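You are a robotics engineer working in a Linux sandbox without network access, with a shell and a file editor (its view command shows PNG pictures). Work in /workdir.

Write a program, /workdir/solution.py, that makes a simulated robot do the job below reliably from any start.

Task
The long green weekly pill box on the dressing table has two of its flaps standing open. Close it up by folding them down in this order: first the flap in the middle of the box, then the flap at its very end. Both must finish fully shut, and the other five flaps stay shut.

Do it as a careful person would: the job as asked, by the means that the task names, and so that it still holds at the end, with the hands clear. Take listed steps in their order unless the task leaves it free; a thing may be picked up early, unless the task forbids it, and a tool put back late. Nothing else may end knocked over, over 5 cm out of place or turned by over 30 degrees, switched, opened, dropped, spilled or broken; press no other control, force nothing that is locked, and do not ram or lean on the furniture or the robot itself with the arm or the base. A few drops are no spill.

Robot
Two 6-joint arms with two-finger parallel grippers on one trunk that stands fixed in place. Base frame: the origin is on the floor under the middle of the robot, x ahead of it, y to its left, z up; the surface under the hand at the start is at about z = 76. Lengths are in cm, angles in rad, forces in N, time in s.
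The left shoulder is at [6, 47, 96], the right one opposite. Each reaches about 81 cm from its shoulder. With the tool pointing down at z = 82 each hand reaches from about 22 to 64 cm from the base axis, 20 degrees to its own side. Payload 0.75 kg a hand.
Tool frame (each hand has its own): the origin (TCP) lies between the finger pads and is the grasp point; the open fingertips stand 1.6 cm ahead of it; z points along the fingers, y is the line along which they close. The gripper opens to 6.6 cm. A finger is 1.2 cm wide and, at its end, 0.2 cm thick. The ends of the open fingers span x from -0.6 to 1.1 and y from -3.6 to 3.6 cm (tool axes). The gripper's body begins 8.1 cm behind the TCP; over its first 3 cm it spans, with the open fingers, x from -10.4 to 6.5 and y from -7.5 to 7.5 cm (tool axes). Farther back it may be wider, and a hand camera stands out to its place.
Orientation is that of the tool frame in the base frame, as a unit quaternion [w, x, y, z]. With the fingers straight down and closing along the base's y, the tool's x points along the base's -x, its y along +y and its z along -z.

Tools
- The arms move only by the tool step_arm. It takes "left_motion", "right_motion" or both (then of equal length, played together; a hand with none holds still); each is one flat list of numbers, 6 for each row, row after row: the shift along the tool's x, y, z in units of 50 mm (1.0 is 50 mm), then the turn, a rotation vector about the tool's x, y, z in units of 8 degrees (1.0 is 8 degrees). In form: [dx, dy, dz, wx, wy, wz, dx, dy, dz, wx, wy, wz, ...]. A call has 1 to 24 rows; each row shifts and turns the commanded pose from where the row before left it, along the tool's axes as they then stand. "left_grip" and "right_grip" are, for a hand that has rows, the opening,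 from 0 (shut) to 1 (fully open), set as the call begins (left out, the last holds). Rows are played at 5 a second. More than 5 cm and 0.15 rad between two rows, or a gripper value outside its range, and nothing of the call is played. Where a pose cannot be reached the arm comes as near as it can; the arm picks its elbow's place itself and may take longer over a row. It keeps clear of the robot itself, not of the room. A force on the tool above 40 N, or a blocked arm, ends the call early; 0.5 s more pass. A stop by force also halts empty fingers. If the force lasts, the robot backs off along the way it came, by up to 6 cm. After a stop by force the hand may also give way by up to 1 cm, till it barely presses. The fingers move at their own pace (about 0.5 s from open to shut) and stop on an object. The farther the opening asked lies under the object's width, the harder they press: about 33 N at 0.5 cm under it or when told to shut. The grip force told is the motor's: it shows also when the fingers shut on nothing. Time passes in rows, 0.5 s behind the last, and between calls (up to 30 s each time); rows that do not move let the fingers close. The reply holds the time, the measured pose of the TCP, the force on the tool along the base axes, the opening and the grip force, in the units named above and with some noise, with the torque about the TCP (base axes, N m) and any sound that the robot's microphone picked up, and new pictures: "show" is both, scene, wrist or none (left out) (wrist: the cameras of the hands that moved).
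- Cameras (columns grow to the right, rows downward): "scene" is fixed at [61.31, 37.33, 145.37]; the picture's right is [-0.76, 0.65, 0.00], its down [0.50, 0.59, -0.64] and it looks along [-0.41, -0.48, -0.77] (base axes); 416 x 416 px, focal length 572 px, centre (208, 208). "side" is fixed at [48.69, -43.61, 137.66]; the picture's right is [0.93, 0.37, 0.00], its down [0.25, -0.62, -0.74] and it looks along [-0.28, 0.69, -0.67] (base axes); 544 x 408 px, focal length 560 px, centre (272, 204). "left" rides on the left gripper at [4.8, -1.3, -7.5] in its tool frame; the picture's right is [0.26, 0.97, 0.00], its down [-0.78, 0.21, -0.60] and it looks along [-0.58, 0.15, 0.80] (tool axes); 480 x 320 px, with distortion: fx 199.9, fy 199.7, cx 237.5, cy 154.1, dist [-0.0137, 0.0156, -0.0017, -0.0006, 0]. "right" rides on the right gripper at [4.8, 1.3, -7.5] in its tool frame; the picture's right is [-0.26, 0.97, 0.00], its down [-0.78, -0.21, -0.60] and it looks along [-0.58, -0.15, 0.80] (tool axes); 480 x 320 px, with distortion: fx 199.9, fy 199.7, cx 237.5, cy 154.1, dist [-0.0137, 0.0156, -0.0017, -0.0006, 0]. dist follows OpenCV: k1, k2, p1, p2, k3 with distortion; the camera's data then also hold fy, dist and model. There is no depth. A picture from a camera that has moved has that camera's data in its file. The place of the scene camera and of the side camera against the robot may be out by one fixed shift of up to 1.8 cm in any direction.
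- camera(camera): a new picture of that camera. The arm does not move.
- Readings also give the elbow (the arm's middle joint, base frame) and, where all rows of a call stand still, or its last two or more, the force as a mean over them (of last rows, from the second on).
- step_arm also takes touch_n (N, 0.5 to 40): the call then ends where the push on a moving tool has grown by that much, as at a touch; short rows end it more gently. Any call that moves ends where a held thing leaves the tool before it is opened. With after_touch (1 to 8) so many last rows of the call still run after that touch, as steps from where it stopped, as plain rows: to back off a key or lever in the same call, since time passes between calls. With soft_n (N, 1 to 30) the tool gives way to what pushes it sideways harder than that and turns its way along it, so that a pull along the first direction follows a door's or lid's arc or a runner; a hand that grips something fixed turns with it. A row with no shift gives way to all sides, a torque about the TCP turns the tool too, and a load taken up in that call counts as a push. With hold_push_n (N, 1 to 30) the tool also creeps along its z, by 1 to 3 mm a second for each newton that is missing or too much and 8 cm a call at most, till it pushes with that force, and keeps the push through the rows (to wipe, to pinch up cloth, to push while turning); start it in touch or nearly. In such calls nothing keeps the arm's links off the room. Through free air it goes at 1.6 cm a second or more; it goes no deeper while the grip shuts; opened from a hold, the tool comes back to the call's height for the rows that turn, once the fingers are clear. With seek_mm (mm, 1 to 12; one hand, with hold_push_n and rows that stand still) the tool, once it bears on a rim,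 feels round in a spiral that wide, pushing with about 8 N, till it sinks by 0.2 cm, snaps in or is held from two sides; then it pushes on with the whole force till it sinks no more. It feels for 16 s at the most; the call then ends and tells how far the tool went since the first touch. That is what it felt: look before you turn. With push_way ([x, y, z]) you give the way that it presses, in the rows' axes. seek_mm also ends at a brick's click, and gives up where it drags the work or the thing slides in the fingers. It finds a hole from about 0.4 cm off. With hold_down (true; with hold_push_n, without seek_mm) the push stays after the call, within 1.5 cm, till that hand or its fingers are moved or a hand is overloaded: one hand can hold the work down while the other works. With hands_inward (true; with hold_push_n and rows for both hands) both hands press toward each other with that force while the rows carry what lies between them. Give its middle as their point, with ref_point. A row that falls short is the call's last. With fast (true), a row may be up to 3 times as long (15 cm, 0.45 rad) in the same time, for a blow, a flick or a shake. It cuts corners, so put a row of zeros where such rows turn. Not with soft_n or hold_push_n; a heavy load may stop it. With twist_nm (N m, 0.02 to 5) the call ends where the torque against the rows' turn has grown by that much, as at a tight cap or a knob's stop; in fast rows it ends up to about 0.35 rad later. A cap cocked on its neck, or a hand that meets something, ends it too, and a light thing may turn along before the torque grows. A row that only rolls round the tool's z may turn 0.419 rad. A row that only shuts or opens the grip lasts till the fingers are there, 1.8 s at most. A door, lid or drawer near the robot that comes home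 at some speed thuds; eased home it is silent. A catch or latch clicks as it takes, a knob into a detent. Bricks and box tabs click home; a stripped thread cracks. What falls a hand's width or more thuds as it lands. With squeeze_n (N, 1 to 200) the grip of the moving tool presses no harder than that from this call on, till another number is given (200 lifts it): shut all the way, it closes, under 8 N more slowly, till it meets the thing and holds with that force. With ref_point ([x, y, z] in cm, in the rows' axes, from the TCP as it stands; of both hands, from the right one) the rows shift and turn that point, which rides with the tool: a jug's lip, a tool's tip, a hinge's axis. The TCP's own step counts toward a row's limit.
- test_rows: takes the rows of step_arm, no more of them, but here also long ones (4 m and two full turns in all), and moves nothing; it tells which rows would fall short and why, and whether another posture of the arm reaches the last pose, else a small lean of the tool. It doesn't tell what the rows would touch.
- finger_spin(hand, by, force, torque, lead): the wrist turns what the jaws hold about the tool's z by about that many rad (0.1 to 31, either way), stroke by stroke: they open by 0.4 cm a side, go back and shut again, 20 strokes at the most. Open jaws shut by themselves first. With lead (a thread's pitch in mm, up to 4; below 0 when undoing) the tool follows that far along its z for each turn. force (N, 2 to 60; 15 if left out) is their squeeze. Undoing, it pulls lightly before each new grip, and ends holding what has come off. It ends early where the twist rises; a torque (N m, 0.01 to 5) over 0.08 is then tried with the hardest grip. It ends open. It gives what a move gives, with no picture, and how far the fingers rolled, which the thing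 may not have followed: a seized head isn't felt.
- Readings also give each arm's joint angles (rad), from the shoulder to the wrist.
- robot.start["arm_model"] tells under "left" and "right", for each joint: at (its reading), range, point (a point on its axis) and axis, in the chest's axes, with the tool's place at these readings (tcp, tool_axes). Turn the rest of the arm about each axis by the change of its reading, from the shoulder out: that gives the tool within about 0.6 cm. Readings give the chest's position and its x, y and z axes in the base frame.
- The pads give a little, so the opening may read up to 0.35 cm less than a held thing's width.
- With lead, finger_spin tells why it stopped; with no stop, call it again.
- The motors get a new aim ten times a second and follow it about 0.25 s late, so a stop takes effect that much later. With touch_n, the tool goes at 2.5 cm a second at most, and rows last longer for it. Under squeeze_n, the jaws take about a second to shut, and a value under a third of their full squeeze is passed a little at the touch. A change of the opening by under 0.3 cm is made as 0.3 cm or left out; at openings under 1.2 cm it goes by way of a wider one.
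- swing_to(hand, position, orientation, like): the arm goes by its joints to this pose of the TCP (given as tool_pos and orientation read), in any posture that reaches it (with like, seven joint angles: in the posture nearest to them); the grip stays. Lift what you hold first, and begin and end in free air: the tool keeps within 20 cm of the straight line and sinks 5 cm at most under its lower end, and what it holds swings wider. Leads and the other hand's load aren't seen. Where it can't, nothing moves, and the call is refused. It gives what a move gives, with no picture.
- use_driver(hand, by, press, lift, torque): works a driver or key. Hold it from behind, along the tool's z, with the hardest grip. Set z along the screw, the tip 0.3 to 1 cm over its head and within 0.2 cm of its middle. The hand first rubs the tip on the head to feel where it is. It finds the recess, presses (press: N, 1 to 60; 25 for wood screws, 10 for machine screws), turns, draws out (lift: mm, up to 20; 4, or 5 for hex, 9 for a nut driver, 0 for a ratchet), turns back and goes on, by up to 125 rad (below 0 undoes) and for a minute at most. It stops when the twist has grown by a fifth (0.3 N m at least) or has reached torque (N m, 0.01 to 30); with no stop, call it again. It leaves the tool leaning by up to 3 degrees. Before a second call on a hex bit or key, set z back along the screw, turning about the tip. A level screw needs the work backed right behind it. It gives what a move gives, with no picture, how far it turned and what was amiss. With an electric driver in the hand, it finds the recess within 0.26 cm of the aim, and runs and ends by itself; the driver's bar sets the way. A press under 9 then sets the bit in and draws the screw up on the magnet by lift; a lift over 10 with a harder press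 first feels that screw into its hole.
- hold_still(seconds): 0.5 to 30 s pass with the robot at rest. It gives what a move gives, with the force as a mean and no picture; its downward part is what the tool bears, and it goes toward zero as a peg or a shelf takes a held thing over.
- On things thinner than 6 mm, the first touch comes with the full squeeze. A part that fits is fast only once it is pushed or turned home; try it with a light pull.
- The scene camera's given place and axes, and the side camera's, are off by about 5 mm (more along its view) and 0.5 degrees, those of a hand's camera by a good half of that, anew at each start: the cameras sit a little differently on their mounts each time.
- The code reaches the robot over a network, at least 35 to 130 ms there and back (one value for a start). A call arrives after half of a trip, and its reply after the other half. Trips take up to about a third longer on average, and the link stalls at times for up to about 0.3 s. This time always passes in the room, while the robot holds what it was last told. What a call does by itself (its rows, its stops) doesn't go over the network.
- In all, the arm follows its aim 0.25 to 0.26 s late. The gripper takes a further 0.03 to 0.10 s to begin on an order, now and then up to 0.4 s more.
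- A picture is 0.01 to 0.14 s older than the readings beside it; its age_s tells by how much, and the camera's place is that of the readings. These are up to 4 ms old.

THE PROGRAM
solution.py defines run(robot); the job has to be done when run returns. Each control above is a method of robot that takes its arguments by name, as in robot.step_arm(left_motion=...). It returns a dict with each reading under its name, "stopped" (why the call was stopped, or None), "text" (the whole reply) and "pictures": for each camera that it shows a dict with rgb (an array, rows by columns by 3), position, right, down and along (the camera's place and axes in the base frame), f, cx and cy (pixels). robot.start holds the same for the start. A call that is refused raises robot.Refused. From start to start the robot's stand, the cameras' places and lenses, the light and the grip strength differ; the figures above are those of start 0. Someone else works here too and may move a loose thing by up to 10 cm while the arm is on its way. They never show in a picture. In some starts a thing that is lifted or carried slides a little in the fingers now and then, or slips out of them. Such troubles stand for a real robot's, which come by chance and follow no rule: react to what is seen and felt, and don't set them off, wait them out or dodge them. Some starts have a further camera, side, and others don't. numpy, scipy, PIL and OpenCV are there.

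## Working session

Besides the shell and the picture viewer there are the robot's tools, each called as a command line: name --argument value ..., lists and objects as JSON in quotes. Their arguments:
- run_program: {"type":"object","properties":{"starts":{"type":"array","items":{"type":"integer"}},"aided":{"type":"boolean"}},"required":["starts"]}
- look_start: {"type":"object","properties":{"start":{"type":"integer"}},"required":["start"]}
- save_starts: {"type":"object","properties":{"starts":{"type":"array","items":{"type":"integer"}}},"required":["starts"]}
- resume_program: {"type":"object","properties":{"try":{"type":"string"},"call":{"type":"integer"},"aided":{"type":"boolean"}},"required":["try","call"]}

Start 0 reads:
t: 0.0
left_tool_pos: [43.83, 25.44, 99.92]
left_orientation: [-0.005, 0.002, 1.0, 0.004]
left_force: [0.7, -0.9, -0.2]
left_moment: [0.04, 0.02, 0.03]
left_width: 6.6
left_grip_force: 0.1
left_joint angles: [0.518, 0.279, 0.0, 1.403, 0.0, 1.473, 0.515]
left_elbow: [18.21, 40.11, 123.19]
right_tool_pos: [32.44, -14.12, 103.64]
right_orientation: [-0.003, -0.001, 1.0, -0.005]
right_force: [0.7, 1.0, 0.0]
right_moment: [0.0, 0.0, -0.01]
right_width: 6.6
right_grip_force: 0.0
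right_joint angles: [0.894, 0.223, 0.0, 1.358, 0.0, 1.573, 0.892]
right_elbow: [13.79, -37.29, 123.9]
chest position: [-0.01, -0.01, 96.0]
chest axes: [[1.0, -0.0004, 0.0], [0.0004, 1.0, 0.0], [0.0, 0.0, 1.0]]
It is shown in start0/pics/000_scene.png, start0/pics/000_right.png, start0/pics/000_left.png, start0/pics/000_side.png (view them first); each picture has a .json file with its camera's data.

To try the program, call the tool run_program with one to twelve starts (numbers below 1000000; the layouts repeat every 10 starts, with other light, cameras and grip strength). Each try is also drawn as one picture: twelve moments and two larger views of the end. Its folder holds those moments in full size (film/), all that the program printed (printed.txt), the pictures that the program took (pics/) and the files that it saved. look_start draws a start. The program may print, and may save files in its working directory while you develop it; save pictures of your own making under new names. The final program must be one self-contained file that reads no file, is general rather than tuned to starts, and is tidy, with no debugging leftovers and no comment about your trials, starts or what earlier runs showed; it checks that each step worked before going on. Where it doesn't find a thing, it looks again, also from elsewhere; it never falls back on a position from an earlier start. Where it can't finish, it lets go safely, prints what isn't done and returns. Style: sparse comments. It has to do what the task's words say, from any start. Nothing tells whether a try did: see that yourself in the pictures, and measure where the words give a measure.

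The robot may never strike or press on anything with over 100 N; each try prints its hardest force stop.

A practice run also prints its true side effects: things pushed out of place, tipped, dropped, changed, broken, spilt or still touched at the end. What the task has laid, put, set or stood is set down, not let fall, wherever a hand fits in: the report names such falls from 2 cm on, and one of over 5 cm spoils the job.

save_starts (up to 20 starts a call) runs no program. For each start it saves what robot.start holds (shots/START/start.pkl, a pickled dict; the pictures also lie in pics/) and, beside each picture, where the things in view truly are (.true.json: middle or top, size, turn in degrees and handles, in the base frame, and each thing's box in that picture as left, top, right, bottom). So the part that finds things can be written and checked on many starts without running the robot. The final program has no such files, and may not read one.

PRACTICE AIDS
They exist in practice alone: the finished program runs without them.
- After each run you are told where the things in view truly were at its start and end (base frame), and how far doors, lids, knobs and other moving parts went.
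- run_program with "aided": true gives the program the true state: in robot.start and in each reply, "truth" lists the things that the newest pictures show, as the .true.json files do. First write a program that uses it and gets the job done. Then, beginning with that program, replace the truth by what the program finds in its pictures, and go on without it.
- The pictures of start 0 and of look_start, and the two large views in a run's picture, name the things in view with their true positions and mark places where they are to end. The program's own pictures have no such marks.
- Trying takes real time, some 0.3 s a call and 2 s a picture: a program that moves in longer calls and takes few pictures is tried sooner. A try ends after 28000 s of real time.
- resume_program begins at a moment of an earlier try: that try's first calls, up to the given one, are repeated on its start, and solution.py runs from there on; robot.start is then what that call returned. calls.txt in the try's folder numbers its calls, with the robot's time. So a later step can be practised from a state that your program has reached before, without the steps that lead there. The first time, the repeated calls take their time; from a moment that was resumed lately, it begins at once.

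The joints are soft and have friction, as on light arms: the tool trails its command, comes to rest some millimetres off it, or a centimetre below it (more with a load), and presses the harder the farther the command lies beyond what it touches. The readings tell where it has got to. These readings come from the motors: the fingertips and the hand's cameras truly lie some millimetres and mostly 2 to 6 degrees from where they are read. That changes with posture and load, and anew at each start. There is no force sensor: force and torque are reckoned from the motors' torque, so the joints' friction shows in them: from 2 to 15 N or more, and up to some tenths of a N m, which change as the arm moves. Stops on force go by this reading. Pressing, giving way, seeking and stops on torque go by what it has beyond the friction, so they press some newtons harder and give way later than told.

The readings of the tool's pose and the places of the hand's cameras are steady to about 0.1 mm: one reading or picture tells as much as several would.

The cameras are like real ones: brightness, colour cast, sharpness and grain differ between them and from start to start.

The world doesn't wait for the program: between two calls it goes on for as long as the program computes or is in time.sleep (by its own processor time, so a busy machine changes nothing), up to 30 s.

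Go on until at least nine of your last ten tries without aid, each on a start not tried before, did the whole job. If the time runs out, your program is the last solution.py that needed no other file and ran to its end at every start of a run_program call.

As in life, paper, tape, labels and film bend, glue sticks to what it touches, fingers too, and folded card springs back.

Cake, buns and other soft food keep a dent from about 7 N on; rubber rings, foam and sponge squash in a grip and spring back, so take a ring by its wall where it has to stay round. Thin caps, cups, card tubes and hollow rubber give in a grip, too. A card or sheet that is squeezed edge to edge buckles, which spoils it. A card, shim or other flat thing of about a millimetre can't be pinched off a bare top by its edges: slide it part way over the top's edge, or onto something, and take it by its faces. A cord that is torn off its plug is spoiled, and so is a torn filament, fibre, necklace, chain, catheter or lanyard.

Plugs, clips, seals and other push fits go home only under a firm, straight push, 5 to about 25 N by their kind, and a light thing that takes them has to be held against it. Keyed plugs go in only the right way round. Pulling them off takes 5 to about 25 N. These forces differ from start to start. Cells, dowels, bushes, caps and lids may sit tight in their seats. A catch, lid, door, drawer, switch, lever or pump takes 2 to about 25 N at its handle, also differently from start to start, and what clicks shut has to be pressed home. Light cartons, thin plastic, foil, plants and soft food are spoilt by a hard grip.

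```bash
cd /workdir; ls -laR . | head -50; for f in start0/pics/*.json; do echo $f; cat $f; echo; done; nproc; python3 -V
```

```text
.:
total 16
drwxr-xr-x  4 agent agent 4096 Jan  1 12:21 .
drwxr-xr-x 22 root  root  4096 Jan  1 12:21 ..
drwxr-xr-x  2 agent agent 4096 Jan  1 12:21 pics
drwxr-xr-x  3 agent agent 4096 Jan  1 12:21 start0

./pics:
total 8
drwxr-xr-x 2 agent agent 4096 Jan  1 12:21 .
drwxr-xr-x 4 agent agent 4096 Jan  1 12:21 ..

./start0:
total 12
drwxr-xr-x 3 agent agent 4096 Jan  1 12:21 .
drwxr-xr-x 4 agent agent 4096 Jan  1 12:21 ..
drwxr-xr-x 2 agent agent 4096 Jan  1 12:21 pics

./start0/pics:
total 1156
drwxr-xr-x 2 agent agent   4096 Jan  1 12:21 .
drwxr-xr-x 3 agent agent   4096 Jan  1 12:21 ..
-rw-r--r-- 1 agent agent    276 Jan  1  1970 000_left.json
-rw-r--r-- 1 agent agent 244118 Jan  1  1970 000_left.png
-rw-r--r-- 1 agent agent    279 Jan  1  1970 000_right.json
-rw-r--r-- 1 agent agent 236357 Jan  1  1970 000_right.png
-rw-r--r-- 1 agent agent    195 Jan  1  1970 000_scene.json
-rw-r--r-- 1 agent agent 297626 Jan  1  1970 000_scene.png
-rw-r--r-- 1 agent agent    196 Jan  1  1970 000_side.json
-rw-r--r-- 1 agent agent 374784 Jan  1  1970 000_side.png
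start0/pics/000_left.json
{"position": [39.15, 24.08, 107.43], "right": [-0.2524, 0.9676, 0.0097], "down": [0.7835, 0.1984, 0.5889], "along": [0.5679, 0.1563, -0.8081], "f": 199.9, "cx": 237.5, "cy": 154.1, "fy": 199.7, "dist": [-0.0137, 0.0156, -0.0017, -0.0006, 0], "model": "radial", "age_s": 0.063}
start0/pics/000_right.json
{"position": [27.61, -12.67, 111.04], "right": [0.2553, 0.9667, -0.0117], "down": [0.7803, -0.1989, 0.5929], "along": [0.5708, -0.1605, -0.8052], "f": 199.9, "cx": 237.5, "cy": 154.1, "fy": 199.7, "dist": [-0.0137, 0.0156, -0.0017, -0.0006, 0], "model": "radial", "age_s": 0.075}
start0/pics/000_scene.json
{"position": [61.31, 37.33, 145.37], "right": [-0.7605, 0.6493, 0.0], "down": [0.5006, 0.5863, -0.6368], "along": [-0.4135, -0.4843, -0.771], "f": 571.5, "cx": 208.0, "cy": 208.0, "age_s": 0.061}
start0/pics/000_side.json
{"position": [48.69, -43.61, 137.66], "right": [0.9285, 0.3712, 0.0], "down": [0.2491, -0.6231, -0.7414], "along": [-0.2752, 0.6884, -0.6711], "f": 560.5, "cx": 272.0, "cy": 204.0, "age_s": 0.085}
2
Python 3.13.15
```

View /workdir/start0/pics/000_scene.png

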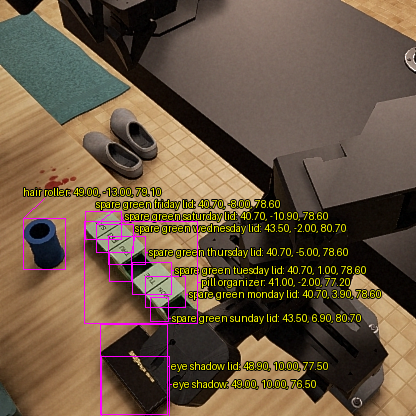

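View /workdir/start0/pics/000_right.png

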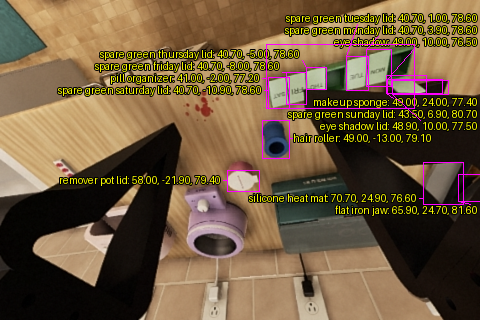

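View /workdir/start0/pics/000_left.png

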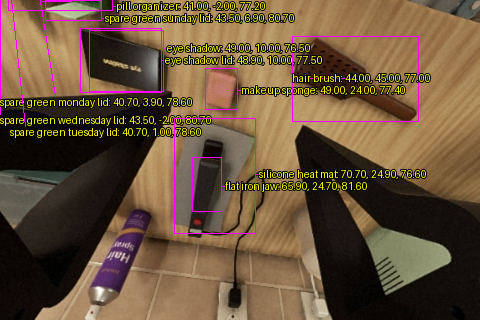

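View /workdir/start0/pics/000_side.png

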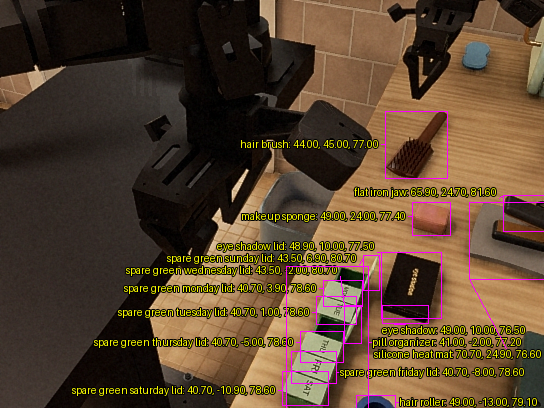

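save_starts --starts '[0,1,2,3,4,5,6,7,8,9,10,11,12,13,14,15,16,17,18,19]'

```text
shots/0: start.pkl, pics/000_scene.true.json, pics/000_right.true.json, pics/000_left.true.json, pics/000_side.true.json
shots/1: start.pkl, pics/000_scene.true.json, pics/000_right.true.json, pics/000_left.true.json, pics/000_side.true.json
shots/2: start.pkl, pics/000_scene.true.json, pics/000_right.true.json, pics/000_left.true.json, pics/000_side.true.json
shots/3: start.pkl, pics/000_scene.true.json, pics/000_right.true.json, pics/000_left.true.json, pics/000_side.true.json
shots/4: start.pkl, pics/000_scene.true.json, pics/000_right.true.json, pics/000_left.true.json, pics/000_side.true.json
shots/5: start.pkl, pics/000_scene.true.json, pics/000_right.true.json, pics/000_left.true.json, pics/000_side.true.json
shots/6: start.pkl, pics/000_scene.true.json, pics/000_right.true.json, pics/000_left.true.json, pics/000_side.true.json
shots/7: start.pkl, pics/000_scene.true.json, pics/000_right.true.json, pics/000_left.true.json, pics/000_side.true.json
shots/8: start.pkl, pics/000_scene.true.json, pics/000_right.true.json, pics/000_left.true.json, pics/000_side.true.json
shots/9: start.pkl, pics/000_scene.true.json, pics/000_right.true.json, pics/000_left.true.json, pics/000_side.true.json
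shots/10: start.pkl, pics/000_scene.true.json, pics/000_right.true.json, pics/000_left.true.json, pics/000_side.true.json
shots/11: start.pkl, pics/000_scene.true.json, pics/000_right.true.json, pics/000_left.true.json, pics/000_side.true.json
shots/12: start.pkl, pics/000_scene.true.json, pics/000_right.true.json, pics/000_left.true.json, pics/000_side.true.json
shots/13: start.pkl, pics/000_scene.true.json, pics/000_right.true.json, pics/000_left.true.json, pics/000_side.true.json
shots/14: start.pkl, pics/000_scene.true.json, pics/000_right.true.json, pics/000_left.true.json, pics/000_side.true.json
shots/15: start.pkl, pics/000_scene.true.json, pics/000_right.true.json, pics/000_left.true.json, pics/000_side.true.json
shots/16: start.pkl, pics/000_scene.true.json, pics/000_right.true.json, pics/000_left.true.json, pics/000_side.true.json
shots/17: start.pkl, pics/000_scene.true.json, pics/000_right.true.json, pics/000_left.true.json, pics/000_side.true.json
shots/18: start.pkl, pics/000_scene.true.json, pics/000_right.true.json, pics/000_left.true.json, pics/000_side.true.json
shots/19: start.pkl, pics/000_scene.true.json, pics/000_right.true.json, pics/000_left.true.json, pics/000_side.true.json
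```

```bash
cd /workdir; ls shots/0 shots/0/pics; cat shots/0/pics/000_scene.true.json; echo; python3 -c "
import pickle
d=pickle.load(open('shots/0/start.pkl','rb'))
for k,v in d.items():
    if k=='pictures':
        for c,p in v.items(): print(c,{a:(b if a!='rgb' else b.shape) for a,b in p.items()})
    else: print(k,v)
"
```

```text
shots/0:
pics
start.pkl

shots/0/pics:
000_left.json
000_left.png
000_left.true.json
000_right.json
000_right.png
000_right.true.json
000_scene.json
000_scene.png
000_scene.true.json
000_side.json
000_side.png
000_side.true.json
{"time_s": 0.0, "things": [{"name": "spare green wednesday lid", "centre": [43.5, -2.0, 80.7], "handles": [[43.9, -2.0, 82.8]], "moves": "turns", "axis": [0.0, 1.0, 0.0], "pivot": [43.0, -2.0, 78.4], "now": 100.0, "shut_open": [0.0, 115.0], "box": [109, 252, 131, 281]}, {"name": "spare green sunday lid", "centre": [43.5, 6.9, 80.7], "handles": [[43.9, 6.9, 82.8]], "moves": "turns", "axis": [0.0, 1.0, 0.0], "pivot": [43.0, 6.9, 78.4], "now": 100.0, "shut_open": [0.0, 115.0], "box": [150, 297, 168, 321]}, {"name": "makeup sponge", "centre": [49.0, 24.0, 77.4], "corners": [[46.7, 22.2, 77.7], [51.3, 22.2, 77.7], [51.3, 25.8, 77.7], [46.7, 25.8, 77.7]], "top_z": 78.8}, {"name": "spare green saturday lid", "centre": [40.7, -10.9, 78.6], "handles": [[38.6, -10.9, 78.6]], "moves": "turns", "axis": [0.0, 1.0, 0.0], "pivot": [43.0, -10.9, 78.4], "now": -0.0, "shut_open": [0.0, 115.0], "box": [85, 211, 121, 239]}, {"name": "spare green friday lid", "centre": [40.7, -8.0, 78.6], "handles": [[38.6, -8.0, 78.6]], "moves": "turns", "axis": [0.0, 1.0, 0.0], "pivot": [43.0, -8.0, 78.4], "now": -0.0, "shut_open": [0.0, 115.0], "box": [96, 224, 133, 252]}, {"name": "eye shadow lid", "centre": [48.9, 10.0, 77.5], "handles": [[46.0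, 10.0, 77.5]], "moves": "turns", "axis": [0.0, 1.0, 0.0], "pivot": [52.0, 10.0, 77.2], "now": -0.0, "shut_open": [0.0, 115.0], "box": [100, 324, 167, 414]}, {"name": "hair brush", "centre": [44.0, 45.0, 77.0], "size": [22.0, 6.0, 2.0], "yaw": -100.0, "tilt": 0, "foot_top_z": [76.0, 78.0]}, {"name": "spare green thursday lid", "centre": [40.7, -5.0, 78.6], "handles": [[38.6, -5.0, 78.6]], "moves": "turns", "axis": [0.0, 1.0, 0.0], "pivot": [43.0, -5.0, 78.4], "now": -0.0, "shut_open": [0.0, 115.0], "box": [108, 236, 145, 264]}, {"name": "eye shadow", "centre": [49.0, 10.0, 76.5], "size": [10.0, 6.0, 1.1], "yaw": -90.0, "tilt": 0, "foot_top_z": [76.0, 77.1], "box": [101, 356, 169, 416]}, {"name": "flat iron jaw", "centre": [65.9, 24.7, 81.6], "handles": [[69.3, 24.7, 81.7]], "moves": "turns", "axis": [0.0, 1.0, 0.0], "pivot": [73.8, 24.7, 80.0], "now": 12.0, "shut_open": [12.0, 0.0]}, {"name": "hair roller", "centre": [49.0, -13.0, 79.1], "size": [4.4, 4.4, 6.2], "yaw": 180.0, "tilt": 0, "foot_top_z": [76.0, 82.2], "box": [23, 218, 65, 269]}, {"name": "spare green monday lid", "centre": [40.7, 3.9, 78.6], "handles": [[38.6, 3.9, 78.6]], "moves": "turns", "axis": [0.0, 1.0, 0.0], "pivot": [43.0, 3.9, 78.4], "now": -0.0, "shut_open": [0.0, 115.0], "box": [145, 276, 185, 307]}, {"name": "spare green tuesday lid", "centre": [40.7, 1.0, 78.6], "handles": [[38.6, 1.0, 78.6]], "moves": "turns", "axis": [0.0, 1.0, 0.0], "pivot": [43.0, 1.0, 78.4], "now": -0.0, "shut_open": [0.0, 115.0], "box": [132, 262, 171, 294]}, {"name": "pill organizer", "centre": [41.0, -2.0, 77.2], "size": [21.0, 4.0, 2.4], "yaw": -90.0, "tilt": 0, "foot_top_z": [76.0, 78.4], "box": [84, 221, 197, 323]}, {"name": "silicone heat mat", "centre": [70.7, 24.9, 76.6], "corners": [[55.6, 19.3, 76.6], [85.3, 19.2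, 76.6], [85.9, 31.4, 76.6], [56.2, 31.6, 76.6]], "top_z": 76.8, "own_corners": [[85.9, 31.4, 76.6], [56.2, 31.6, 76.6], [55.6, 19.3, 76.6], [85.3, 19.2, 76.6]], "lies_open": 1.0}, {"name": "remover pot lid", "centre": [58.0, -21.9, 79.4], "handles": [[58.0, -18.5, 79.4]], "moves": "turns", "axis": [1.0, 0.0, 0.0], "pivot": [58.0, -25.1, 79.1], "now": -0.0, "shut_open": [0.0, 150.0]}]}
stopped None
text t: 0.0
left_tool_pos: [43.83, 25.44, 99.92]
left_orientation: [-0.005, 0.002, 1.0, 0.004]
left_force: [0.7, -0.9, -0.2]
left_moment: [0.04, 0.02, 0.03]
left_width: 6.6
left_grip_force: 0.1
left_joint angles: [0.518, 0.279, 0.0, 1.403, 0.0, 1.473, 0.515]
left_elbow: [18.21, 40.11, 123.19]
right_tool_pos: [32.44, -14.12, 103.64]
right_orientation: [-0.003, -0.001, 1.0, -0.005]
right_force: [0.7, 1.0, 0.0]
right_moment: [0.0, 0.0, -0.01]
right_width: 6.6
right_grip_force: 0.0
right_joint angles: [0.894, 0.223, 0.0, 1.358, 0.0, 1.573, 0.892]
right_elbow: [13.79, -37.29, 123.9]
chest position: [-0.01, -0.01, 96.0]
chest axes: [[1.0, -0.0004, 0.0], [0.0004, 1.0, 0.0], [0.0, 0.0, 1.0]]
t 0.0
left_tool_pos [43.83, 25.44, 99.92]
left_orientation [-0.005, 0.002, 1.0, 0.004]
left_force [0.7, -0.9, -0.2]
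left_moment [0.04, 0.02, 0.03]
left_width 6.6
left_grip_force 0.1
left_joint angles [0.518, 0.279, 0.0, 1.403, 0.0, 1.473, 0.515]
left_elbow [18.21, 40.11, 123.19]
right_tool_pos [32.44, -14.12, 103.64]
right_orientation [-0.003, -0.001, 1.0, -0.005]
right_force [0.7, 1.0, 0.0]
right_moment [0.0, 0.0, -0.01]
right_width 6.6
right_grip_force 0.0
right_joint angles [0.894, 0.223, 0.0, 1.358, 0.0, 1.573, 0.892]
right_elbow [13.79, -37.29, 123.9]
chest position [-0.01, -0.01, 96.0]
chest axes [[1.0, -0.0004, 0.0], [0.0004, 1.0, 0.0], [0.0, 0.0, 1.0]]
scene {'position': array([ 61.31,  37.33, 145.37]), 'right': array([-0.7605,  0.6493,  0.    ]), 'down': array([ 0.5006,  0.5863, -0.6368]), 'along': array([-0.4135, -0.4843, -0.771 ]), 'f': 571.5, 'cx': 208.0, 'cy': 208.0, 'age_s': 0.061, 'rgb': (416, 416, 3)}
right {'position': array([ 27.61, -12.67, 111.04]), 'right': array([ 0.2553,  0.9667, -0.0117]), 'down': array([ 0.7803, -0.1989,  0.5929]), 'along': array([ 0.5708, -0.1605, -0.8052]), 'f': 199.9, 'cx': 237.5, 'cy': 154.1, 'fy': 199.7, 'dist': array([-0.0137,  0.0156, -0.0017, -0.0006,  0.    ]), 'model': 'radial', 'age_s': 0.075, 'rgb': (320, 480, 3)}
left {'position': array([ 39.15,  24.08, 107.43]), 'right': array([-0.2524,  0.9676,  0.0097]), 'down': array([0.7835, 0.1984, 0.5889]), 'along': array([ 0.5679,  0.1563, -0.8081]), 'f': 199.9, 'cx': 237.5, 'cy': 154.1, 'fy': 199.7, 'dist': array([-0.0137,  0.0156, -0.0017, -0.0006,  0.    ]), 'model': 'radial', 'age_s': 0.063, 'rgb': (320, 480, 3)}
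side {'position': array([ 48.69, -43.61, 137.66]), 'right': array([0.9285, 0.3712, 0.    ]), 'down': array([ 0.2491, -0.6231, -0.7414]), 'along': array([-0.2752,  0.6884, -0.6711]), 'f': 560.5, 'cx': 272.0, 'cy': 204.0, 'age_s': 0.085, 'rgb': (408, 544, 3)}
arm_model {'left': {'at': [0.51836, 0.27855, 0.0, 1.40272, -0.00035, 1.47376, 0.51487], 'range': [[-3.05433, 3.05433], [-1.81514, 1.22173], [0.0, 0.0], [0.03491, 3.10669], [-3.05433, 3.05433], [-1.8326, 2.19911], [-3.05433, 3.05433]], 'point': [[6.0, 47.0, -4.81], [6.0, 47.0, 0.0], [6.0, 47.0, 0.0], [18.14, 40.08, 27.21], [35.41, 30.23, 25.0], [44.04, 25.3, 23.9], [43.92, 25.38, 13.43]], 'axis': [[0.0, 0.0, -1.0], [0.4954, 0.8686, 0.0], [0.0, 0.0, 0.0], [0.4954, 0.8686, 0.0], [-0.8634, 0.4924, 0.1102], [0.4955, 0.8686, 0.0003], [0.0115, -0.0069, 0.9999]], 'slides': [False, False, False, False, False, False, False], 'tcp': [43.82, 25.44, 3.93], 'tool_axes': [[-0.9999, 0.0026, 0.0107], [0.0027, 1.0, 0.0069], [-0.0107, 0.0069, -0.9999]]}, 'right': {'at': [0.89396, 0.2234, 0.0, 1.35839, -0.0007, 1.57272, 0.89151], 'range': [[-3.05433, 3.05433], [-1.81514, 1.22173], [0.0, 0.0], [0.03491, 3.10669], [-3.05433, 3.05433], [-1.8326, 2.19911], [-3.05433, 3.05433]], 'point': [[6.0, -47.0, -4.8], [6.0, -47.0, 0.0], [6.0, -47.0, 0.0], [13.8, -37.29, 27.94], [26.32, -21.7, 27.72], [32.59, -13.9, 27.61], [32.51, -14.01, 17.13]], 'axis': [[0.0, 0.0, 1.0], [-0.7796, 0.6263, 0.0], [0.0, 0.0, 0.0], [-0.7796, 0.6263, 0.0], [0.6262, 0.7796, -0.0109], [-0.7796, 0.6263, -0.0006], [-0.0076, -0.0105, -0.9999]], 'slides': [False, False, False, False, False, False, False], 'tcp': [32.44, -14.11, 7.63], 'tool_axes': [[-1.0, -0.0016, 0.0068], [-0.0017, 0.9999, -0.0105], [-0.0068, -0.0105, -0.9999]]}}
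```

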